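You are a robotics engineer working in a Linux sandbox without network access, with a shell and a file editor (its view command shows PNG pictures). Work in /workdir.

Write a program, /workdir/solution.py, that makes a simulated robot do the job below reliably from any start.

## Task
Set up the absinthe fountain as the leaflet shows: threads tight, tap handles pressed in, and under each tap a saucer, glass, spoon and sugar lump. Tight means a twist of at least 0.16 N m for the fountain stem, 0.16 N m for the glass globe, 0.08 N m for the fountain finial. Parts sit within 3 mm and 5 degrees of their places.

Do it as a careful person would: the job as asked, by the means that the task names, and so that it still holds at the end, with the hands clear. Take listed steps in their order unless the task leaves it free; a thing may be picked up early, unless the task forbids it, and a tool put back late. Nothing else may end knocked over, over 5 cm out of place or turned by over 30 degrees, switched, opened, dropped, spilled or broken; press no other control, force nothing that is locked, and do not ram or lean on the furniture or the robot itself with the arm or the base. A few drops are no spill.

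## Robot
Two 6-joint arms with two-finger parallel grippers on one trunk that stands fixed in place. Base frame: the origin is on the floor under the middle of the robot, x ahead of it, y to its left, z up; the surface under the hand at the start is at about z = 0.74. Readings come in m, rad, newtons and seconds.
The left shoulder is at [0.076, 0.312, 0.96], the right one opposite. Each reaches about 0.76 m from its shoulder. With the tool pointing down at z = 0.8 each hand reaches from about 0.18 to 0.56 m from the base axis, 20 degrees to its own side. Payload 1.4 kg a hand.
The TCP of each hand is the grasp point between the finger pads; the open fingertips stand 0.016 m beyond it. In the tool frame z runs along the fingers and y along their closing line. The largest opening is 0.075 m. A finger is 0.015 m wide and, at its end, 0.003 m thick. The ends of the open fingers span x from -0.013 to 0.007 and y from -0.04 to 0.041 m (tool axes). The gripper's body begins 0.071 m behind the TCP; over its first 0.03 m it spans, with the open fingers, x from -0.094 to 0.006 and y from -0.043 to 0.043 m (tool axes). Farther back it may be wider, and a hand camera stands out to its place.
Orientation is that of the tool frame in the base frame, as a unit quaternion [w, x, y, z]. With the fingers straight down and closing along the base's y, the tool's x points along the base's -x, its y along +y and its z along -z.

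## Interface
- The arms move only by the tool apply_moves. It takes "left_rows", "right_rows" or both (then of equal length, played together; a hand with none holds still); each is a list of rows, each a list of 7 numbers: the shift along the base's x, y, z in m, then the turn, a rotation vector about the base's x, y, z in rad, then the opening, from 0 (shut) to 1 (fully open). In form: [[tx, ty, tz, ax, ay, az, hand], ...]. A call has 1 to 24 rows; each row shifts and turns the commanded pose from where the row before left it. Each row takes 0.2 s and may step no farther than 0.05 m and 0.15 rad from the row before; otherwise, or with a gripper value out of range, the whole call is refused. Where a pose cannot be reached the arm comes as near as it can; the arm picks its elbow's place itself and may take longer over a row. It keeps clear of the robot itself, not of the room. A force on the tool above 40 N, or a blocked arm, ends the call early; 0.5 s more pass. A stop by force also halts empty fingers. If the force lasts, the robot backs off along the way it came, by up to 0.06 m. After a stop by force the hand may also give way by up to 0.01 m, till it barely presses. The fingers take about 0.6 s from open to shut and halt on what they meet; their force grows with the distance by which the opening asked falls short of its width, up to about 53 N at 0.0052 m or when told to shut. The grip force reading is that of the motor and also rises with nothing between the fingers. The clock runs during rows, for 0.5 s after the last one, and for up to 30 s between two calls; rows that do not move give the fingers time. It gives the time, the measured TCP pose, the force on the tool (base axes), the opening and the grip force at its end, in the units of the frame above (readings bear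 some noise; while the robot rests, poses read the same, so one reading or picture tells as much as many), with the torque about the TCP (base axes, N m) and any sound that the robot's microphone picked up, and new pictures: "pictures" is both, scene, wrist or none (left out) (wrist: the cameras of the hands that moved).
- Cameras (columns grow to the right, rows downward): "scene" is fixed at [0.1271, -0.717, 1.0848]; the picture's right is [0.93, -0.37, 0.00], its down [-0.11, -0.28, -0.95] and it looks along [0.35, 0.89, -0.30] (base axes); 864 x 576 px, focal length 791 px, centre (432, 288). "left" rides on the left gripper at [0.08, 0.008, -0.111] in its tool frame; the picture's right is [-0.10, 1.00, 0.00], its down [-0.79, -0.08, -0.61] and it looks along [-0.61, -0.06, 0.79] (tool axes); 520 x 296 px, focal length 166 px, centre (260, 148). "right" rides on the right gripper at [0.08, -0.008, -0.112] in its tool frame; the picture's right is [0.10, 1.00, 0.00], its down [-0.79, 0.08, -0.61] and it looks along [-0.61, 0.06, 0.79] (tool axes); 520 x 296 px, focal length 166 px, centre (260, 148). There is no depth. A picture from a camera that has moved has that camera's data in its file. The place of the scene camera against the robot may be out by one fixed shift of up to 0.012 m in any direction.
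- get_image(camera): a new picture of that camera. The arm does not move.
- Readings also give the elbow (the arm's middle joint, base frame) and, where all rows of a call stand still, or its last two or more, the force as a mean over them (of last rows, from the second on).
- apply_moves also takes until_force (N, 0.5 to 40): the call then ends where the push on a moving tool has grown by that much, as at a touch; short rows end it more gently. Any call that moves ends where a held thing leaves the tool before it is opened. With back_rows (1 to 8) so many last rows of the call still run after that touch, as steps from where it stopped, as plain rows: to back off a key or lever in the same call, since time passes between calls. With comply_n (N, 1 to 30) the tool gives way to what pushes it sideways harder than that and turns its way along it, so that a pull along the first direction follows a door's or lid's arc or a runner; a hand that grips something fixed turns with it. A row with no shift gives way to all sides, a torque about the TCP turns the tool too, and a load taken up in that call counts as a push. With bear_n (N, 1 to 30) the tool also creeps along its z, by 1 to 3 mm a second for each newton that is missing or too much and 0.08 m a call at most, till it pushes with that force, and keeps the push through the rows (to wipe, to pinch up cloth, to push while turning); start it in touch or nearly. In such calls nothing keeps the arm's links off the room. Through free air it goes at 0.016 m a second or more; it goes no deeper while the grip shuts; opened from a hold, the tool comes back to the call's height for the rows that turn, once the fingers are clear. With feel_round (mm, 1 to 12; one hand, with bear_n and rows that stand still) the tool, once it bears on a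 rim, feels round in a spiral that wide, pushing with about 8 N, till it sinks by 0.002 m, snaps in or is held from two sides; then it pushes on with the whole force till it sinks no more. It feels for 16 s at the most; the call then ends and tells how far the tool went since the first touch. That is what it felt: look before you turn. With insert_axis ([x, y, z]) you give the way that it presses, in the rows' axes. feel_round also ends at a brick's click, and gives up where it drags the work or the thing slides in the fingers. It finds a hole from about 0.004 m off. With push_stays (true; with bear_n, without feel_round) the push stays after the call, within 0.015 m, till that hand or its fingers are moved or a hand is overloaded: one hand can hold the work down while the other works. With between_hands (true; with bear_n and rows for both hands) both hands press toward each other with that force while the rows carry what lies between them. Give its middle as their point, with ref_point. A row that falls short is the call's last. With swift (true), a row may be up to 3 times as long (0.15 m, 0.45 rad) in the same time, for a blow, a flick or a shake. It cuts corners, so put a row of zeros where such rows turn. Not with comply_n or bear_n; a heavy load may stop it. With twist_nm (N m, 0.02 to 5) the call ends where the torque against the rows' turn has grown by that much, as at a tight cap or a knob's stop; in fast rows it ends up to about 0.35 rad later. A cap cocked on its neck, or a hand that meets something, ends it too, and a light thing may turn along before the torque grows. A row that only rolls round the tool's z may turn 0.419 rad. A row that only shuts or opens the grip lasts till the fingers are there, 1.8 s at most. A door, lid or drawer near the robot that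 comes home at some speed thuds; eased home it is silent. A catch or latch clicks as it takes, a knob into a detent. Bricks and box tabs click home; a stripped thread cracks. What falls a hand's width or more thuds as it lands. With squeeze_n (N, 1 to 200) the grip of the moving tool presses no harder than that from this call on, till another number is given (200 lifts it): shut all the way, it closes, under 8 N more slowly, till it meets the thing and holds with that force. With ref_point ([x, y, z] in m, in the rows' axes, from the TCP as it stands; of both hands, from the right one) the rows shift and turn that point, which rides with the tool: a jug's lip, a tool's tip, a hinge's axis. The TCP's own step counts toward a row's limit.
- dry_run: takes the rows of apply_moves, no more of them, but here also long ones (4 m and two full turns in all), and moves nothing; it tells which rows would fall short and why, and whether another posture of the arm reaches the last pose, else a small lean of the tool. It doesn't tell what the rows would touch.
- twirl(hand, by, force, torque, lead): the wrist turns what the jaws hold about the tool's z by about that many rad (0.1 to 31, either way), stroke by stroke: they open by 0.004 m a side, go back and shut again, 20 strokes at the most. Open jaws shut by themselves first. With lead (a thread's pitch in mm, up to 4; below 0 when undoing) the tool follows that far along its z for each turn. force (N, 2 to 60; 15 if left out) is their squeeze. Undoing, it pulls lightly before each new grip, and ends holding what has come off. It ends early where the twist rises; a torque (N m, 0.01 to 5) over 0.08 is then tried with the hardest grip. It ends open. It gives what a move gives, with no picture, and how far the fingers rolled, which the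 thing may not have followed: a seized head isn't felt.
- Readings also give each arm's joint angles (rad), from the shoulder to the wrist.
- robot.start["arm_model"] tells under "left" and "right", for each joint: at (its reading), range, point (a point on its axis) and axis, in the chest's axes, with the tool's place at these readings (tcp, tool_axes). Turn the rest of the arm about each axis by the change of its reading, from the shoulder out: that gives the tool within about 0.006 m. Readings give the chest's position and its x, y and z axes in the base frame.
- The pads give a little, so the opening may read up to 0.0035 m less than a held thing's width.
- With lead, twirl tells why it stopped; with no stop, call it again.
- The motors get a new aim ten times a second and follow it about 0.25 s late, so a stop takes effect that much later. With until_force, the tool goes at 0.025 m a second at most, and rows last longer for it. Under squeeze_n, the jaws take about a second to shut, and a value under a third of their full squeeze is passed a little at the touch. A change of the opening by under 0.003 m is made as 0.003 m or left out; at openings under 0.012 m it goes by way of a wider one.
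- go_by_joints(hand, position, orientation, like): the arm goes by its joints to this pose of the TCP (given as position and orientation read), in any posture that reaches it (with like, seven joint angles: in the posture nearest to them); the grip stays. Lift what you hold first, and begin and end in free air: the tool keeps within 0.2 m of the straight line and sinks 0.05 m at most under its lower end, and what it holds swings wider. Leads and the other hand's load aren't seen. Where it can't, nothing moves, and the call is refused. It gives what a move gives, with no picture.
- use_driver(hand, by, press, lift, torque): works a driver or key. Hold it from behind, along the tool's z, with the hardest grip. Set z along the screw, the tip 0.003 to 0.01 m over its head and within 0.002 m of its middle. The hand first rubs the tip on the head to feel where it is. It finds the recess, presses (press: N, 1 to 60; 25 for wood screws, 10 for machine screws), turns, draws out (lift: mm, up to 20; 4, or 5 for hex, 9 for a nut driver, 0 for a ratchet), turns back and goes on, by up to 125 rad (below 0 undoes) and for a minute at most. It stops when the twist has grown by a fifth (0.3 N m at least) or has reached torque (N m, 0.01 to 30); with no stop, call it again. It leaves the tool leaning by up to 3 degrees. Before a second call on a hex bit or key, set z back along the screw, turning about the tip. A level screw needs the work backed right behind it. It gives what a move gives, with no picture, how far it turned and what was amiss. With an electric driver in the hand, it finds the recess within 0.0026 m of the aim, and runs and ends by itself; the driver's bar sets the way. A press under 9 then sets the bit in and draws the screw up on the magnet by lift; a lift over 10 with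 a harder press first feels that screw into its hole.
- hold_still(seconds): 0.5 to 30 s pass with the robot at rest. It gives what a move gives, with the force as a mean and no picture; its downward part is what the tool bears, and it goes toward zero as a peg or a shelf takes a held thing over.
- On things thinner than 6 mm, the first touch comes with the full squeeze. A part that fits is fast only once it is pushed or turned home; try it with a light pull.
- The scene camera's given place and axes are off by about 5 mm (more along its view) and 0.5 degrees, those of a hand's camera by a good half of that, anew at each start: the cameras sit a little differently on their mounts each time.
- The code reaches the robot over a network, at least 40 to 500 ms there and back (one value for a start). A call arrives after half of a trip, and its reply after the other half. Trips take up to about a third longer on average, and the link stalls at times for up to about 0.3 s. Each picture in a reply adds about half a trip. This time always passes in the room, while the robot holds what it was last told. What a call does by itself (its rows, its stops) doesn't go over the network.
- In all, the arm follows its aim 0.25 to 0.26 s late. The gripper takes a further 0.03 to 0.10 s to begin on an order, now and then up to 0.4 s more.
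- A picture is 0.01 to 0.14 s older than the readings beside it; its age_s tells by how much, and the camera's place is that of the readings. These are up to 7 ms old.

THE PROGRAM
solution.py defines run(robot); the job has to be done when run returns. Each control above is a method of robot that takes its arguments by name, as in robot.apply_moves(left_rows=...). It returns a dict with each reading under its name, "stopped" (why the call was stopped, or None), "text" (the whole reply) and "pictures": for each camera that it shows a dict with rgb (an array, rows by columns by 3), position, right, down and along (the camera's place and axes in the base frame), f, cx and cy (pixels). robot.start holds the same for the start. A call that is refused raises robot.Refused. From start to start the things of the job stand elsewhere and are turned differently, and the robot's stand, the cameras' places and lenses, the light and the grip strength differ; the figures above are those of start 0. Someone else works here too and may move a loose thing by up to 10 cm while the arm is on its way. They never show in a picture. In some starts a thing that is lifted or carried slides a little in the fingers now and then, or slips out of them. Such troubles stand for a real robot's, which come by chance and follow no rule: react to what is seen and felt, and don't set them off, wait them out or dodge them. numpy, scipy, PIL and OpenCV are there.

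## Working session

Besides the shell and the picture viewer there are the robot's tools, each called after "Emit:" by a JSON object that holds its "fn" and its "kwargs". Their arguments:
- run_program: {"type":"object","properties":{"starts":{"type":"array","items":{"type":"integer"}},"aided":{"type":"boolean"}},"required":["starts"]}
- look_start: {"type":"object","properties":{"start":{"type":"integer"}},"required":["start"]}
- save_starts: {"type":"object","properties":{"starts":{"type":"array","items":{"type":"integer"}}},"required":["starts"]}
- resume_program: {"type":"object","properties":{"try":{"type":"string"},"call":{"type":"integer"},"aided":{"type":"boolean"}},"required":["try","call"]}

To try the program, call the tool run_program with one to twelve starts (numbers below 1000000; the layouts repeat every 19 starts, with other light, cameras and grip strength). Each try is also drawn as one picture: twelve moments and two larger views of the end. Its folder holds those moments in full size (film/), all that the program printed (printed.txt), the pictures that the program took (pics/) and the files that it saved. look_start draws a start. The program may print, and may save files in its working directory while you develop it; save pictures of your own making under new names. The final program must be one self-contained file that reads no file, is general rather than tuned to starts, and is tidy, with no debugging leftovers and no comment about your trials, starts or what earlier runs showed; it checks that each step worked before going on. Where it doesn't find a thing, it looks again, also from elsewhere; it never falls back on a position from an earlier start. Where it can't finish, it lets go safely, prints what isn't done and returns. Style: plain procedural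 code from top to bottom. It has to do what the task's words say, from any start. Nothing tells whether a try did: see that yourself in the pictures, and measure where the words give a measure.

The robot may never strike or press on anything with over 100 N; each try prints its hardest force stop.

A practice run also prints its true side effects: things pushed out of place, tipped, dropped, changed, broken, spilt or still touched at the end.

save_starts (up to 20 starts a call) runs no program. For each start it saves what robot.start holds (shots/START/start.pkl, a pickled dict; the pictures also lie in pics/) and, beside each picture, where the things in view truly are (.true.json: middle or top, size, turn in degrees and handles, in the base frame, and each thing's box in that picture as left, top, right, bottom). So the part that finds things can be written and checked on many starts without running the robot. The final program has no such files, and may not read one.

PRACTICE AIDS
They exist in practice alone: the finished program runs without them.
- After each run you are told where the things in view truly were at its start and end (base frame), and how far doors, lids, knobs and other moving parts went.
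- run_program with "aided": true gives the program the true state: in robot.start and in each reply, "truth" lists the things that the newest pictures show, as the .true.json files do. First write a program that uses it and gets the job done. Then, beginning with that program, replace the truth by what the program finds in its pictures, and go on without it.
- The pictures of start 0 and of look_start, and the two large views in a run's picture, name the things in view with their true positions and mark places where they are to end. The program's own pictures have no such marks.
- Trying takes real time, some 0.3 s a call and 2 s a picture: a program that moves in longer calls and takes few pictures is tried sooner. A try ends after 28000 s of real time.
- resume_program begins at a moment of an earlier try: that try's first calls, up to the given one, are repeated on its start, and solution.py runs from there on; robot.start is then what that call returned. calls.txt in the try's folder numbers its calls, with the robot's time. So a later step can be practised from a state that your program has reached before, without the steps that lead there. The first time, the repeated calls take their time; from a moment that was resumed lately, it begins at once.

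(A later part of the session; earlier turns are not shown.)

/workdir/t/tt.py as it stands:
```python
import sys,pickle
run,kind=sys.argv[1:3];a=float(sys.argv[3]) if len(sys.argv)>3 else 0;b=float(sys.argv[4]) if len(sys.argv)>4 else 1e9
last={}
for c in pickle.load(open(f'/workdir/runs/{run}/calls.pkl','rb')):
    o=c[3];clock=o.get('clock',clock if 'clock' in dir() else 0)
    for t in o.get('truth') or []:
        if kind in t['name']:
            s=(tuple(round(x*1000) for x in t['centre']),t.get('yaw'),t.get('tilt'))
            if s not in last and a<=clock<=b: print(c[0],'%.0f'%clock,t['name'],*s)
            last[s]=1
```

```bash
cd /workdir; cat src/sight.py
```

```text
THIRDS = np.full(3, 1 / 3, np.float32)
SWELLING = (1.2, 0.45)


def ramp(x, low, high):
    return np.clip((x - low) / (high - low), 0, 1)


def lookup(image, pixels):
    pixels = np.float32(pixels)
    return cv2.remap(image, pixels[..., 0], pixels[..., 1], cv2.INTER_LINEAR, borderMode=cv2.BORDER_REPLICATE)


def tints(view, rgb):
    """Warmth and yellow-green of colours, whatever their brightness and the camera's cast."""
    red, green, blue = (rgb[..., k] * view.balance[k] for k in range(3))
    total = red + green + blue + 30
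    return (red - blue) / total, (green - (red + blue) / 2) / total, total / 3 - 10


def likeness(view, rgb, material):
    """How well colours suit a material, from 0 to 1."""
    warm, green, light = tints(view, rgb)
    if material == GOLD:
        return np.maximum(ramp(warm, 0.08, 0.2) * ramp(green, -0.002, 0.025), ramp(light, 190, 220) * ramp(green, 0.008, 0.025))
    if material == WOOD:
        return ramp(warm, 0.07, 0.14) * ramp(green, 0.025, 0.005) * ramp(green, -0.1, -0.06)
    if material == RED:
        return ramp(green, -0.06, -0.12) * ramp(warm, 0.08, 0.18)
    if material == BLUE:
        return ramp(warm, -0.08, -0.18)
    if material == BLACK:
        return ramp(light, 0.8 * view.level, 0.5 * view.level)
    return ramp(light, 1.2 * view.level, 1.8 * view.level) * ramp(np.abs(warm), 0.14, 0.08)


def prepare(view):
    """Measures a picture's colour cast, the brightness of its greys and its grain."""
    rgb = np.float32(view.rgb[::3, ::3]).reshape(-1, 3)
    light = rgb.mean(1)
    grey = rgb[(np.ptp(rgb, axis=1) < 0.35 * light) & (light > 25) & (light < 235)]
    ratio = np.median(grey / grey.mean(1, keepdims=True), 0) if len(grey) > 100 else np.ones(3)
    view.mask, view.balance = hand_mask(view), np.float32(1 / ratio)
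    view.level = float(np.clip(np.percentile(light, 45), 45, 110))
    view.grain = float(np.median(np.abs(np.diff(np.float32(view.rgb[::4, :, 1]), 2, axis=1)))) / 1.65 + 0.5


def place_in(view, thing):
    return thing.pose if thing.hand is None else view.tools[thing.hand] @ thing.in_hand


def behind_hand(view, points):
    return lookup(view.mask, project(view, np.atleast_2d(points))[0][None])[0] > 0


def screens_before(view, centre, size, skip=()):
    """The pieces of the hands and the known things that may hide something round a point."""
    way = view.pose[:3, 3] - centre
    items = [(t.shape, place_in(view, t), 0.0006) for t in S.things.values() if t.name not in skip and t.since <= view.time and not t.absent]
    items += [(form, view.tools[hand] @ place, -0.0008) for hand in HANDS for form, place in hand_parts(view.gaps[hand])]
    screens = [screen for item in items for screen in opaque(*item)]
    frames, boxes = np.array([frame for _, frame, _ in screens]), np.array([piece.box for piece, _, _ in screens])
    share = np.linspace(0, 0.95, 20)[:, None]
    line = carry(inv(frames), centre + share * way)
    away = norm(np.maximum(np.maximum(boxes[:, :1] - line, line - boxes[:, 1:]), 0), axis=-1)
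    return [screen for screen, near in zip(screens, (away < (1 - share.T) * size + norm(way) / 40).any(1)) if near]


def behind_arm(view, points):
    balls, rays = view.arm[:, :3] - view.pose[:3, 3], points - view.pose[:3, 3]
    along, length = balls @ rays.T, rays ** 2 @ np.ones(3)
    nearest = np.clip(along / length, 0, 1)
    return (nearest * (nearest * length - 2 * along) < (view.arm[:, 3] ** 2 - balls ** 2 @ np.ones(3))[:, None]).any(0)


def in_picture(view, pixels, depth, border=3):
    return (depth > 0.02) & (np.abs(pixels[..., 0] - view.centre[0]) < view.centre[0] - border) & (
        np.abs(pixels[..., 1] - view.centre[1]) < view.centre[1] - border)


def edges_in(view, form, place, screens=(), most=200):
    """The edges of a shape that a picture should show."""
    points, normals, materials, outline = contour(form, place, view.pose[:3, 3])
    pixels, depth = project(view, points)
    kept = np.nonzero(in_picture(view, pixels, depth))[0]
    spacing = 1.6
    kept = kept[thinned(pixels[kept], spacing)]
    if len(kept) > 1.5 * most:
        kept = kept[thinned(pixels[kept], spacing * len(kept) / most / 1.2)]
    kept = kept[~blocked(opaque(form, place) + list(screens), points[kept], view.pose[:3, 3]) & ~behind_arm(view, points[kept])]
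    across = unit((normals[kept] @ view.pose[:3, :3])[:, :2])
    return Bag(points=points[kept], normals=normals[kept], pixels=pixels[kept], depth=depth[kept], across=across,
               materials=materials[kept], outline=outline[kept])


def edge_profiles(view, edges, reach):
    """How strongly the picture shows each edge at offsets across it, in half pixels from -reach to reach."""
    offsets = np.arange(-2 * reach - 3, 2 * reach + 4) / 2
    line = edges.pixels[:, None] + offsets[:, None] * edges.across[:, None]
    along = edges.across[:, None, ::-1] * (0.9, -0.9)
    image = view.rgb
    left, middle, right = (np.float32(lookup(image, line + k * along)) for k in (-1, 0, 1))
    colours = (left + middle + right) / 3
    step = colours[:, 4:-2] - colours[:, 2:-4]
    change = np.sqrt(np.maximum(3 * step ** 2 @ THIRDS - 2 * (step @ THIRDS) ** 2, 0))
    sideways = np.sqrt((right - left)[:, 3:-3] ** 2 @ THIRDS) / 1.8
    floor = view.grain + 0.045 * (colours[:, 3:-3] @ THIRDS + 20)
    strength = change ** 2 / (change ** 2 + floor ** 2 + 2 * sideways ** 2)
    cue = np.full(strength.shape, 0.3)
    for material in (GOLD, WOOD, RED, BLUE, WHITE):
        rows = (edges.materials == material) & edges.outline
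        if rows.any():
            like = likeness(view, colours[rows], material)
            cue[rows] = np.clip(like[:, :-6] - like[:, 6:], 0.3 if material == WHITE else -0.4, 1)
    return strength * (0.45 + 0.55 * cue), change


def glass_profiles(edges, rows, strength, scale):
    """Glass shows as a band of many edges that stops at its outline; tells how clearly it stops at each offset, along a stretch of outline."""
    spread, inward, outward = np.hypot(0.002 * scale * np.array([0.7, 0.3, 1.8]), (0.8, 0, 2))
    smooth = ndimage.gaussian_filter1d(strength[rows], spread, mode="nearest")
    inner, outer = (ndimage.shift(smooth, (0, shift), order=1, mode="nearest") for shift in (inward, -outward))
    points, across = edges.points[rows], edges.across[rows]
    near = np.exp(-0.5 * (norm(points - points[:, None], axis=2) / 0.015) ** 2) * np.maximum(across @ across.T, 0) ** 4
    return 3.6 * np.maximum(near @ (inner - 1.2 * outer) / (near.sum(1, keepdims=True) + 1), 0)


def peaks_of(strength, change):
    """Keeps the strengths only where the change is at its steepest, and tells the offsets of those places."""
    before, here, after = change[:, :-2], change[:, 1:-1], change[:, 2:]
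    shift = np.clip((after - before) / np.maximum(2 * (2 * here - before - after), 1e-6), -0.5, 0.5)
    offsets = (np.arange(here.shape[1]) - (here.shape[1] - 1) / 2 + shift) / 2
    return strength[:, 1:-1] * ((here >= before) & (here > after)) * np.sqrt(np.sqrt(here / (here.max(1, keepdims=True) + 1e-6))), offsets


def edge_slopes(view, edges, place):
    """Pixels that each edge moves across itself for a turn about, and a shift along, the shape's own axes."""
    R = view.pose[:3, :3]
    pull = np.c_[edges.across, -((edges.pixels - view.centre) / view.f * edges.across).sum(1)] @ R.T * (view.f / edges.depth)[:, None]
    return np.c_[np.cross(edges.points - place[:3, 3], pull) @ place[:3, :3], pull @ place[:3, :3]]


def guess(form, place, spread, skip=(), hand=None):
    """A shape's supposed place, in the base frame or a hand's tool frame; spread is its covariance in the shape's own axes."""
    return Bag(form=form, start=place, place=place, prior=np.linalg.inv(spread), skip=skip, hand=hand)


def edge_misses(view, form, place, screens, width, flaws=np.zeros(4)):
    """How far each edge lies from the likeliest edge of the picture near it, with its weight, and how well the picture bears it out.

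    The picture's flaws, in pixels, are a shift and a swelling of glass and of other outlines.
    """
    edges = edges_in(view, form, place, screens)
    if len(edges.points) < 8:
        return None
    scale = view.f / np.median(edges.depth)
    sigma = np.hypot(width * scale, 0.7)
    glassy = edges.materials == GLASS
    slopes = np.c_[edge_slopes(view, edges, place), edges.across, glassy, edges.outline & ~glassy]
    edges.pixels = edges.pixels + flaws[:2] + (slopes[:, -2:] @ flaws[2:])[:, None] * edges.across
    strength, change = edge_profiles(view, edges, int(min(2.2 * sigma + 2, 24) + 0.004 * scale * glassy.any()))
    if glassy.any():
        strength[glassy] = change[glassy] = glass_profiles(edges, glassy, strength, scale)
    strength, offsets = peaks_of(strength, change)
    weights = strength * np.exp(-0.5 * (offsets / sigma) ** 2)
    best = np.arange(len(weights)), weights.argmax(1)
    trust = np.where(glassy, 0.6 / max(3, glassy.sum() / 25), 1 / max(3, (~glassy).sum() / 25))
    weight = trust * weights[best] ** 2 / (weights.sum(1) + 0.05) / (0.3 + 0.15 * sigma + 0.0002 * scale) ** 2
    support = np.average((strength * np.exp(-0.5 * (offsets / np.hypot(0.8, 0.0005 * scale)) ** 2)).max(1), weights=1 - 0.7 * glassy)
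    return Bag(slopes=slopes, miss=offsets[best], weight=weight, support=support, scale=scale)


def fit(guesses, views, ranges=(0.004, 0.002, 0.001, 0.0005, 0.0003), shake=0.0006):
    """Fits the places of shapes to the edges in pictures, together with each picture's flaws; shake is how far (m) a picture may be shifted."""
    size, holders = 6 * len(guesses), [item.hand for item in guesses]
    flaws = np.zeros((len(views), 2 + 2 * len(guesses)))
    for item in guesses:
        item.frames = [np.eye(4) if item.hand is None else view.tools[item.hand] for view in views]
        item.screens = [screens_before(view, carry(frame @ item.start, item.form.centre), item.form.size + 0.01, item.skip)
                        for view, frame in zip(views, item.frames)]
    for width in ranges:
        H, g, answers = linalg.block_diag(*[item.prior for item in guesses]), [], []
        for item in guesses:
            moved = inv(item.start) @ item.place
            g = np.r_[g, -item.prior @ np.r_[rotvec(moved[:3, :3]), moved[:3, 3]]]
            item.each, item.counts = np.zeros((2, len(views)))
        for v, view in enumerate(views):
            rows, shaky = np.zeros((0, size + flaws.shape[1] + 1)), 0.15
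            for k, item in enumerate(guesses):
                own = np.r_[0, 1, 2 * k + 2, 2 * k + 3]
                seen = edge_misses(view, item.form, item.frames[v] @ item.place, item.screens[v], width, flaws[v, own])
                if seen:
                    new = np.zeros((len(seen.miss), rows.shape[1]))
                    new[:, np.r_[6 * k:6 * k + 6, size + own, -1]] = np.c_[seen.slopes, seen.miss] * np.sqrt(seen.weight)[:, None]
                    rows, item.each[v], item.counts[v] = np.r_[rows, new], seen.support, len(seen.miss)
                    shaky = shaky if view.hand in holders else np.hypot(0.3, shake * seen.scale)
            A, prior = rows.T @ rows, np.r_[shaky, shaky, np.tile(SWELLING, len(guesses))] ** -2
            answers.append(np.linalg.solve(A[size:-1, size:-1] + np.diag(prior), np.c_[A[size:-1, :size], A[size:-1, -1] - prior * flaws[v]]))
            H, g = H + A[:size, :size] - A[:size, size:-1] @ answers[-1][:, :-1], g + A[:size, -1] - A[:size, size:-1] @ answers[-1][:, -1]
        steps = np.linalg.solve(H, g)
        flaws += np.reshape([answer @ np.r_[-steps, 1] for answer in answers], flaws.shape)
        for item, step in zip(guesses, steps.reshape(-1, 6)):
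            item.place = item.place @ pose(rot(step[:3]), step[3:])
    for k, item in enumerate(guesses):
        weights = np.sqrt(np.minimum(item.counts, 100))
        item.spread, item.support = np.linalg.inv(H)[6 * k:6 * k + 6, 6 * k:6 * k + 6], float(item.each @ weights / (weights.sum() + 1e-9))
        item.times, item.flaws = np.array([view.time for view in views]), flaws
    return guesses[0]


def doubt(place, shift, lift, tilt, turn, up=EZ):
    """A covariance in a shape's own axes, from spreads (m, rad) across and about the upright."""
    axis = place[:3, :3].T @ up
    along = np.outer(axis, axis)
    result = np.zeros((6, 6))
    result[:3, :3] = turn ** 2 * along + tilt ** 2 * (np.eye(3) - along)
    result[3:, 3:] = lift ** 2 * along + shift ** 2 * (np.eye(3) - along)
    return result
```

```bash
cd /workdir; grep -H "TROUBLE.*slipped" runs/0[34]*/log.txt | cut -c6-100; echo; grep -H "TROUBLE.*moved in the fingers" runs/04[2-4]*/log.txt | cut -c6-100 | awk '{print $1,$5}' | sort | uniq -c; ls -d runs/04* | wc -l
```

```text
032_start3/log.txt: 1462 TROUBLE the finial slipped out of the fingers
038_start18/log.txt:  129 TROUBLE the saucer 2 slipped out of the fingers
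039_start24/log.txt: 1547 TROUBLE the guard slipped out of the fingers
039_start32/log.txt:  254 TROUBLE the stem slipped out of the fingers
039_start32/log.txt:  928 TROUBLE the globe slipped out of the fingers
040_start27/log.txt:  332 TROUBLE the stem slipped out of the fingers
041_start14/log.txt:  812 TROUBLE the spoon 1 slipped out of the fingers
042_start33/log.txt: 1708 TROUBLE the guard slipped out of the fingers
042_start34/log.txt:  851 TROUBLE the globe slipped out of the fingers
042_start50/log.txt:  237 TROUBLE the stem slipped out of the fingers
043_start28/log.txt: 1364 TROUBLE the handle 2 slipped out of the fingers
043_start28/log.txt: 3269 TROUBLE the spoon 2 slipped out of the fingers
043_start42/log.txt: 2033 TROUBLE the handle 1 slipped out of the fingers
043_start52/log.txt:  250 TROUBLE the stem slipped out of the fingers
043_start52/log.txt:  304 TROUBLE the stem slipped out of the fingers
043_start52/log.txt: 1052 TROUBLE the globe slipped out of the fingers
043_start68/log.txt: 2287 TROUBLE the handle 1 slipped out of the fingers
044_start52/log.txt:  194 TROUBLE the stem slipped out of the fingers
044_start52/log.txt: 3458 TROUBLE the spoon 1 slipped out of the fingers
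044_start68/log.txt:  281 TROUBLE the stem slipped out of the fingers
044_start68/log.txt: 3602 TROUBLE the spoon 2 slipped out of the fingers

      1 042_start33/log.txt: stem
      1 042_start34/log.txt: guard
      1 042_start49/log.txt: globe
      1 043_start40/log.txt: stem
      1 043_start42/log.txt: handle
      1 043_start52/log.txt: stem
      1 043_start53/log.txt: stem
      5 043_start68/log.txt: globe
      1 043_start68/log.txt: stem
      1 043_start69/log.txt: stem
      1 043_start69/log.txt: sugar
      1 044_start38/log.txt: stem
      1 044_start39/log.txt: globe
      1 044_start39/log.txt: sugar
      1 044_start40/log.txt: globe
      1 044_start44/log.txt: globe
      1 044_start46/log.txt: stem
      1 044_start52/log.txt: globe
      1 044_start52/log.txt: stem
45
```

```bash
cd /workdir; cat src/find.py
```

```text
PAINTED = {GOLD: GOLD, WOOD: WOOD, RED: RED, BLUE: BLUE, BLACK: BLACK, WHITE: WHITE, STEEL: WHITE}


def on_table(x, y, yaw, rest):
    return S.table @ pose(axis_turn(2, yaw), np.stack(np.broadcast_arrays(x, y, 0), -1)) @ rest


def up():
    return S.table[:3, 2]


def horizontal(vector):
    return vector - (vector @ up()) * up()


def middle(thing):
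    return carry(world_pose(thing), thing.shape.centre)


def grid_over(low, high, step):
    return [np.arange(a, b + step / 2, step) for a, b in zip(low, high)]


def level_warp(view, image, xs, ys, height):
    """What a picture shows at the cells of a level grid over the table, and how far ahead these lie."""
    M = (inv(view.pose) @ S.table)[:3] @ np.array([[xs[1] - xs[0], 0, xs[0]], [0, ys[1] - ys[0], ys[0]], [0, 0, height], [0, 0, 1]])
    H = np.array([[view.f, 0, view.centre[0]], [0, view.f, view.centre[1]], [0, 0, 1]]) @ M
    depth = np.float32(M[2, 0] * np.arange(len(xs)) + M[2, 2]) + np.float32(M[2, 1] * np.arange(len(ys)))[:, None]
    return cv2.warpPerspective(image, H, (len(xs), len(ys)), flags=cv2.INTER_LINEAR | cv2.WARP_INVERSE_MAP), depth


def cover(mask, view, piece, place):
    pixels, depth = project(view, carry(place @ piece.place, piece.skin[::len(piece.skin) // 500 + 1, :3]))
    if (depth > 0.02).sum() > 3:
        outline = cv2.convexHull(np.int32(pixels[depth > 0.02].round()))
        cv2.polylines(cv2.fillConvexPoly(mask, outline, 1), [outline], True, 1, 3)
    return mask


def open_view(view, paint=None, skip=()):
    """The pixels that show neither an arm nor a known thing of that paint."""
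    mask = view.mask.copy()
    pixels, depth = project(view, view.arm[:, :3])
    for (u, v), d, r in zip(pixels[depth > 0.05], depth[depth > 0.05], view.arm[depth > 0.05, 3]):
        cv2.circle(mask, (int(u), int(v)), int(r / d * view.f), 1, -1)
    for thing in S.things.values():
        for piece in thing.shape.pieces:
            if thing.name not in skip and not thing.lost and paint is not None and PAINTED.get(piece.material) == paint:
                cover(mask, view, piece, place_in(view, thing))
    return np.float32(mask == 0)


def paint_layers(views, paint, xs, ys, heights, skip):
    """For each height, how well the pictures agree that the cells of a grid have that paint."""
    sums = np.zeros((len(heights), len(ys), len(xs), 2), np.float32)
    leaflet = S.things.get("leaflet")
    board = inv(leaflet.pose @ leaflet.shape.pieces[0].place) @ S.table if leaflet else np.eye(4)
    behind = [board[0, 0] * xs + board[0, 1] * ys[:, None] + board[0, 2] * height + board[0, 3] > 0 for height in heights]
    for view in views:
        free = open_view(view, paint, skip)
        screen = cover(np.zeros_like(free), view, leaflet.shape.pieces[0], leaflet.pose) if leaflet else 0 * free
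        image = np.dstack([np.float32(likeness(view, np.float32(view.rgb), paint)) * free, free, screen])
        for total, height, far in zip(sums, heights, behind):
            seen, depth = level_warp(view, image, xs, ys, height)
            total += seen[..., :2] * ((depth > 0.04) * (1 - far * seen[..., 2]) / (depth * depth + 0.02))[..., None]
    return sums[..., 0] / (sums[..., 1] + 4)


def yaws_of(form, rest, step):
    upright = rest[2, 2] > 0.999
    if upright and form.folds == 0:
        return np.zeros(1)
    span = 2 * np.pi / (form.folds if upright else 1)
    return np.linspace(0, span, int(np.clip(span * form.size / step, 6, 72)), endpoint=False)


def best_cells(scores, yaws, xs, ys, rest, apart, count):
    """The places at the highest peaks of scores that are given for each yaw and cell."""
    top = scores.max(0)
    rows, columns = np.nonzero(top == ndimage.maximum_filter(top, 2 * int(apart / (xs[1] - xs[0])) + 1))
    found = []
    for k in np.argsort(-top[rows, columns])[:count]:
        i, j = rows[k], columns[k]
        found.append((float(top[i, j]), on_table(xs[j], ys[i], yaws[scores[:, i, j].argmax()], rest)))
    return found


def paint_scan(form, rest, views, low, high, skip=()):
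    """Likely places of a shape on the table, going by its colours."""
    cell = np.clip(form.size / 22, 0.003, 0.007)
    xs, ys = grid_over(low - form.size / 2, high + form.size / 2, cell)
    side = np.arange(-int(form.size / cell) - 4, int(form.size / cell) + 5) * cell
    flat = np.stack(np.meshgrid(side, side), -1).reshape(-1, 2)
    yaws = yaws_of(form, rest, 2.2 * cell)
    scores = np.zeros((len(yaws), len(ys), len(xs)), np.float32)
    heights = carry(rest, form.skin)[:, 2]
    shown = form.normals @ rest[2, :3] > -0.3
    paints = {PAINTED[m] for m in set(form.paints) if m in PAINTED and (form.paints == m).mean() > 0.03}
    for paint in paints:
        pieces = [p for p in form.pieces if PAINTED.get(p.material) == paint]
        own = shown & np.isin(form.paints, [p.material for p in pieces])
        levels = np.unique(np.round(np.percentile(heights[own], (15, 40, 65, 90)) / 0.003)) * 0.003
        away = np.array([pieces_distance(pieces, carry(inv(rest), np.c_[flat, np.full(len(flat), z)])) for z in levels])
        inside, around = away < 0.53 * cell, (away > 1.3 * cell) & (away < 3.7 * cell)
        masks = np.float32(inside / inside.sum() - 0.8 * around / around.sum()).reshape(len(levels), len(side), -1)
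        for layer, mask in zip(paint_layers(views, paint, xs, ys, levels, skip), masks):
            for score, yaw in zip(scores, yaws):
                turn = cv2.getRotationMatrix2D((len(side) // 2,) * 2, -np.degrees(yaw), 1)
                score += cv2.filter2D(layer, -1, cv2.warpAffine(mask, turn, mask.shape)) / len(paints)
    scores[:, :, (xs < low[0]) | (xs > high[0])] = -1
    scores[:, (ys < low[1]) | (ys > high[1])] = -1
    return best_cells(scores, yaws, xs, ys, rest, min(form.size / 2, 0.02), 5)


def edge_field(view):
    """For eight directions, how much more of an edge each pixel is near than its surroundings are; last, if it is in view."""
    if id(view) not in S.fields:
        image = cv2.GaussianBlur(np.float32(view.rgb), (0, 0), 0.6)
        gx, gy = cv2.Sobel(image, -1, 1, 0) / 8, cv2.Sobel(image, -1, 0, 1) / 8
        xx, yy, xy, light = (cv2.transform(x, THIRDS[None]) for x in (gx * gx, gy * gy, gx * gy, image))
        free, fields = open_view(view), []
        strength = free * (xx + yy) / (xx + yy + (0.5 * view.grain + 0.03 * (light + 20)) ** 2)
        for angle in np.float32(np.arange(8) * np.pi / 4):
            along = np.square(np.square(0.5 + ((xx - yy) * np.cos(angle) + 2 * xy * np.sin(angle)) / (2 * (xx + yy) + 1e-6)))
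            near = cv2.GaussianBlur(cv2.dilate(strength * along, np.ones((3, 3))), (0, 0), 1.05)
            fields.append(near - 0.8 * cv2.blur(near, (19, 19)))
        S.fields[id(view)] = view, np.int8(100 * free * np.array(fields + [free]))
    return S.fields[id(view)][1]


def edge_scores(view, form, place, shifts, most=40):
    """How well a picture shows a shape's edges when it is shifted from a place, and how much of them it could show."""
    edges = edges_in(view, form, place, most=most)
    if len(edges.points) <= 8:
        return np.zeros((2,) + shifts.shape[:-1])
    pixels = project(view, edges.points + shifts[..., None, :])[0]
    u, v = np.moveaxis(np.clip(np.rint(pixels), 0, 2 * view.centre).astype(int), -1, 0)
    turn = np.rint(np.arctan2(edges.across[:, 1], edges.across[:, 0]) * 8 / np.pi).astype(int) % 8
    return np.array([edge_field(view)[turn, v, u].sum(-1), edge_field(view)[8, v, u].sum(-1)])


def edge_scan(form, rest, views, low, high, skip=()):
    """Likely places of a shape on the table, going by its edges."""
    step = np.clip(form.size / 10, 0.002, 0.004)
    xs, ys = grid_over(low, high, step)
    yaws = yaws_of(form, rest, 2.5 * step)
    scores, weights = np.zeros((2, len(yaws), len(ys), len(xs)), np.float32)
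    tiles = [(rows, columns) for rows in np.array_split(np.arange(len(ys)), int(np.ptp(ys) / 0.075) + 1)
             for columns in np.array_split(np.arange(len(xs)), int(np.ptp(xs) / 0.075) + 1)]
    centres = [carry(on_table(xs[c].mean(), ys[r].mean(), 0, rest), form.centre) for r, c in tiles]
    chosen = [best_views(views, centre, 7) for centre in centres]
    for view in views:
        own = [tile for tile, some in zip(tiles, chosen) if any(v is view for v in some)]
        for (rows, columns), k in product(own, range(len(yaws))):
            x, y = xs[columns], ys[rows]
            shifts = np.stack(np.meshgrid(x - x.mean(), y - y.mean()), -1) @ S.table[:3, :2].T
            score, weight = edge_scores(view, form, on_table(x.mean(), y.mean(), yaws[k], rest), shifts)
            scores[k][np.ix_(rows, columns)] += score
            weights[k][np.ix_(rows, columns)] += weight
    return best_cells(scores / (weights + 4000), yaws, xs, ys, rest, min(form.size / 2, 0.02), 5)


def best_views(views, point, count):
    """Near pictures that show a point from different sides."""
    shown = [v for v in views if in_picture(v, *project(v, point), 12) and not behind_hand(v, point)[0]]
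    ways = np.array([v.pose[:3, 3] - point for v in shown]).reshape(-1, 3)
    cost, chosen = np.log(norm(ways, axis=1)), []
    if "leaflet" in S.things and shown:
        cost += 2 * blocked(opaque(SHAPES["leaflet"], S.things["leaflet"].pose, -0.005), point + ways, point)
    for _ in range(min(count, len(shown))):
        k = cost.argmin()
        chosen.append(shown[k])
        cost += 0.4 * np.exp((unit(ways) @ unit(ways[k]) - 1) / 0.05)
        cost[k] = np.inf
    return chosen


def paint_agreement(form, place, views, skip=(), hand=None):
    """The share of a shape's visible skin that has the right colour in the pictures."""
    shares, weights = [0.5], [1e-3]
    for view in views:
        seen = place if hand is None else view.tools[hand] @ place
        points, eye = carry(seen, form.skin), view.pose[:3, 3]
        facing = (unit(eye - points) * (form.normals @ seen[:3, :3].T)).sum(1)
        kept = np.nonzero((facing > 0.4) & in_picture(view, *project(view, points)) & np.isin(form.paints, (GOLD, WOOD, RED, WHITE)))[0]
        kept = kept[::len(kept) // 120 + 1]
        screens = opaque(form, seen) + screens_before(view, carry(seen, form.centre), form.size, skip)
        kept = kept[~blocked(screens, points[kept], eye) & ~behind_arm(view, points[kept])]
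        for material in set(form.paints[kept]):
            own = kept[form.paints[kept] == material]
            shares.append(likeness(view, lookup(view.rgb, project(view, points[own])[0][None])[0].astype(np.float32), material).mean())
            weights.append(len(own))
    return np.average(shares, weights=weights)


def intrusion(form, place, skip):
    """How deep a shape at a place would lie in the known things."""
    points = carry(place, form.skin[::3])
    if any(t.shape is form and t.name not in skip and not t.lost and norm(middle(t) - carry(place, form.centre)) < 0.7 * form.size for t in S.things.values()):
        return form.size
    return max(-room_for(points, 0.0, skip), 0)


def confirm(form, start, views, skip=(), shift=0.008):
    """Fits a shape that rests on the table to the pictures, and scores how well it explains them."""
    views = best_views(views, carry(start, form.centre), 8)
    ranges = [r for r in (0.008, 0.006, 0.004, 0.003, 0.002) if r <= shift] + [0.001, 0.0005]
    result = fit([guess(form, start, doubt(start, shift, 0.0015, 0.01 if start[:3, 2] @ up() > 0.99 else 0.03, 0.3, up()), skip)], views, ranges)
    result.paint = paint_agreement(form, result.place, views, skip)
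    result.score = result.support * (1 if GLASS in form.paints else 0.5 + result.paint) * ramp(intrusion(form, result.place, skip), 0.012, 0.005)
    return result


def find_table(views):
    """Finds the table's outline in a picture from above that is put together from the views."""
    xs, ys = grid_over((0.05, -0.7), (0.98, 1.15), 0.004)
    layers = []
    for view in views:
        seen, depth = level_warp(view, np.dstack([np.log(view.rgb * view.balance + 10), open_view(view)]), xs, ys, 0)
        layers.append(np.where((seen[..., 3:] > 0.99) & (np.abs(depth[..., None] - 0.3) < 0.25), seen[..., :3], 9).astype(np.float16))
    layers = np.sort(layers, 0)
    top = np.float32(np.take_along_axis(layers, (layers < 9).sum(0, keepdims=True) // 2, 0)[0])
    change = top - np.median(top[(np.abs(ys + 0.1) < 0.2)][:, np.abs(xs - 0.5) < 0.2], (0, 1))
    like = np.float32(np.exp(-change.var(2) / 0.04 ** 2 - change.mean(2) ** 2 / 0.5 ** 2))
    beyond = (np.abs(np.stack(np.meshgrid(*grid_over(-TABLE_HALF - 0.12, TABLE_HALF + 0.12, 0.004)), -1)) - TABLE_HALF).max(-1)
    mask = np.float32(-np.sign(beyond) * (np.abs(beyond) < 0.018))
    yaws = rad(np.arange(-10, 10.1, 0.5))
    turns = [cv2.getRotationMatrix2D((mask.shape[1] / 2, mask.shape[0] / 2), -np.degrees(yaw), 1) for yaw in yaws]
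    scores = np.array([cv2.filter2D(like, -1, cv2.warpAffine(mask, turn, mask.shape[::-1]), borderType=cv2.BORDER_CONSTANT) for turn in turns])
    start = best_cells(scores, yaws, xs, ys, np.eye(4), 0.05, 1)[0][1]
    S.table = fit([guess(TABLE, start, doubt(start, 0.01, 0.01, 0.02, 0.02))], views, (0.01, 0.008, 0.006, 0.004, 0.003, 0.002, 0.001, 0.001)).place


def search(kind, views, low, high, skip=(), thorough=False):
    """The best fit of a kind of thing within a part of the table, or None."""
    form = SHAPES[kind]
    scan = edge_scan if thorough or kind in ("glass", "guard", "sugar", "globe") else paint_scan
    sought, rests = BALL if kind == "globe" else form, form.rests[:None if thorough else form.usual]
    proposals = sorted((p for rest in (BALL.rests if sought is BALL else rests) for p in scan(sought, rest, views, low, high, skip)), key=lambda p: -p[0])
    starts = [start for value, start in proposals if value > 0.5 * proposals[0][0] and intrusion(sought, start, skip) < 0.02][:4 + 3 * thorough]
    results = sorted((confirm(sought, start, views, skip) for start in starts), key=lambda r: -r.score)
    if results and any(rest[2, 2] < 0.9 for rest in rests):
        spots = [carry(inv(S.table) @ r.place, sought.centre)[:2] for r in results[:1 + (sought is BALL)]]
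        results = [] if sought is BALL else results
        for spot, rest in product(spots, rests):
            near = edge_scan(form, rest, views, spot - form.size / 4, spot + form.size / 4, skip)
            results += [confirm(form, start, views, skip, 0.004) for value, start in near[:2] if value > 0.7 * near[0][0]]
    return max(results, key=lambda r: r.score, default=None)


def level_table(views):
    """Sets the table's plane by the heights at which the things on it are seen."""
    rows = []
    for thing in [t for t in S.things.values() if t.kind in ("plinth", "saucer", "lid", "dish", "holder", "rack", "washer stand", "bar stand", "guard")]:
        result = fit([guess(thing.shape, thing.pose, doubt(thing.pose, 0.004, 0.005, 0.01, 0.03, up()), [thing.name])],
                     best_views(views, middle(thing), 12), (0.003, 0.002, 0.001, 0.0005))
        thing.pose = result.place
        x, y, z = carry(inv(S.table), result.place[:3, 3])
        rows.append(np.array([1, x, y, z]) / np.sqrt(result.spread[5, 5] + 0.0005 ** 2))
    rows = np.r_[rows, np.diag([100, 200, 200, 0])]
    lift, along_x, along_y = np.linalg.lstsq(rows[:, :3], rows[:, 3])[0]
    S.table = S.table @ pose(rot([along_y, -along_x, 0]), (0, 0, lift))
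```

```bash
cd /workdir; for a in "044_start52 3458" "044_start68 3602" "043_start28 3269"; do set -- $a; echo == $a; grep -E "=====|TROUBLE|found|left the|shut|thud" runs/$1/log.txt | awk -v t=$2 '$1>t-60 && $1<t+260' | cut -c1-150; python3 t/tt.py $1 spoon $(($2-30)) $(($2+100)) | cut -c1-150| head -8; done
```

```text
== 044_start52 3458
 3423 ===== spoon 1 left c1.8 at [-59.4   0.    1. ] w11/25 p57/57 to [373.8  83.5 887.1] final
 3452   shut, expected 10.9 F[-0.1  0.2  0. ] M[0.01, -0.03, -0.01] gap 9.8 grip 33
 3452    #2167 apply_moves stopped in row 6 (left hand): the held thing left the tool; the commanded pose is now the measured one
 3458 TROUBLE the spoon 1 slipped out of the fingers
 3480   [372] found 0.52 spoon 1 d[0.1 -1.1 -1.3] r[-0.2 -0.3 -1.8] sup [53 56 47 51] [247 146 133 177]
 3480 ===== spoon 1 left c2.2 at [-58.1   0.    1. ] w11/25 p55/55 to [373.8  83.5 887.1] final
 3498   shut, expected 10.8 F[ 0.2 -0.3 -0.2] M[0.01, 0.03, -0.04] gap 9.6 grip 34
 3580 TROUBLE the spoon 1 sits off its place
 3580 ===== spoon 1 right c1.3 at [-56.4   0.    1. ] w11/33 p46/46 to [373.3  82.  887. ] final
 3612   shut, expected 10.9 F[0.4 1.  0. ] M[0.01, 0.01, -0.02] gap 10.1 grip 32
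 3703 TROUBLE the spoon 1 sits off its place
 3703 ===== spoon 1 right c1.2 at [-56.4   0.    1. ] w11/33 p46/46 to [372.5  82.3 888.2] final
2166 3452 absinthe spoon (388, 454, 753) -177.0 0
2167 3454 absinthe spoon (386, 454, 753) -176.0 0
2197 3498 absinthe spoon (387, 452, 753) -175.0 0
2198 3500 absinthe spoon (385, 451, 786) -175.0 1
2201 3507 absinthe spoon (408, 575, 1285) -160.0 51
2202 3512 absinthe spoon (429, 154, 1261) -178.0 44
2203 3518 absinthe spoon (358, 74, 897) -178.0 1
2204 3523 absinthe spoon (357, 74, 897) -178.0 1
== 044_start68 3602
 3555 ===== spoon 2 left c1.2 at [-50.7   0.    1. ] w11/33 p45/45 to [495.8 364.1 879.6] final
 3596   shut, expected 10.7 F[0.2 0.2 0.1] M[-0.04, 0.02, -0.02] gap 9.5 grip 27
 3596    #2034 apply_moves stopped in row 6 (left hand): the held thing left the tool; the commanded pose is now the measured one
 3602 TROUBLE the spoon 2 slipped out of the fingers
 3631   [404] found 0.49 spoon 2 d[-1.7 0.6 -0.9] r[0.1 0.1 1.5] sup [41 46 50 56] [170  89 202 129]
 3631 ===== spoon 2 left c1.5 at [-50.7   0.    1. ] w11/33 p45/45 to [495.8 364.1 879.6] final
 3651   shut, expected 10.7 F[0.3 0.5 0. ] M[0.01, -0.05, -0.02] gap 9.5 grip 29
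 3732 ===== sugar 1 right c3.1 at [ 0.  0. 12.] w16/24 p40/39 to [486.2 128.5 884.2] final
 3755   shut, expected 15.6 F[ 0.   0.5 -0.2] M[-0.01, -0.01, -0.01] gap 15.7 grip 6
 3840 ===== sugar 2 left c6.5 at [ 0.   0.  10.5] w16/24 p37/36 to [493.6 361.1 887.3] final
2033 3596 absinthe spoon (481, 590, 753) -173.0 0
2034 3598 absinthe spoon (477, 590, 753) -173.0 0
2066 3651 absinthe spoon (477, 589, 753) -172.0 0
2067 3653 absinthe spoon (477, 588, 786) -172.0 0
2070 3660 absinthe spoon (462, 363, 896) 177.0 1
2071 3665 absinthe spoon (463, 363, 897) 177.0 1
2075 3669 absinthe spoon (466, 362, 899) 177.0 0
2076 3670 absinthe spoon (465, 362, 896) 177.0 0
== 043_start28 3269
 3232 ===== spoon 2 left c1.0 at [-53.   0.   1.] w10/32 p48/47 to [424.9 397.5 881.9] final
 3264   shut, expected 9.9 F[ 0.4  0.2 -0.2] M[0.0, 0.02, 0.01] gap 9.6 grip 28
 3264    #1852 apply_moves stopped in row 6 (left hand): the held thing left the tool; the commanded pose is now the measured one
 3269 TROUBLE the spoon 2 slipped out of the fingers
 3301   [352] found 0.51 spoon 2 d[-0.9 0.8 0.3] r[0. -0. -0.5] sup [46 51 55 49] [169 204 140 106]
 3301 ===== spoon 2 left c1.1 at [-53.   0.   1.] w10/32 p48/47 to [424.9 397.5 881.9] final
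 3322   shut, expected 9.9 F[ 0.4  0.6 -0.3] M[-0.02, 0.04, -0.01] gap 9.6 grip 28
 3390 ===== sugar 1 right c6.0 at [ 0.   0.  11.8] w16/28 p44/44 to [417.6 162.4 886.2] final
 3416   shut, expected 15.6 F[0.  0.2 0. ] M[-0.02, -0.01, -0.01] gap 15.8 grip 4
 3490 ===== sugar 2 right c1.6 at [ 0.   0.  11.1] w16/28 p88/88 to [356.4  45.  739.4] stop
 3520   shut, expected 15.6 F[-0.1  0.1  0. ] M[-0.01, -0.01, -0.01] gap 15.8 grip 6
1852 3266 absinthe spoon (441, 520, 753) 179.0 0
1886 3324 absinthe spoon (441, 519, 785) 179.0 0
1887 3325 absinthe spoon (442, 519, 785) 179.0 0
1889 3329 absinthe spoon (399, 404, 896) 179.0 0
1890 3333 absinthe spoon (399, 404, 896) 179.0 1
1895 3341 absinthe spoon (400, 402, 893) 179.0 0
1896 3342 absinthe spoon (400, 403, 891) 179.0 0
1897 3343 absinthe spoon (399, 402, 889) 179.0 1
```

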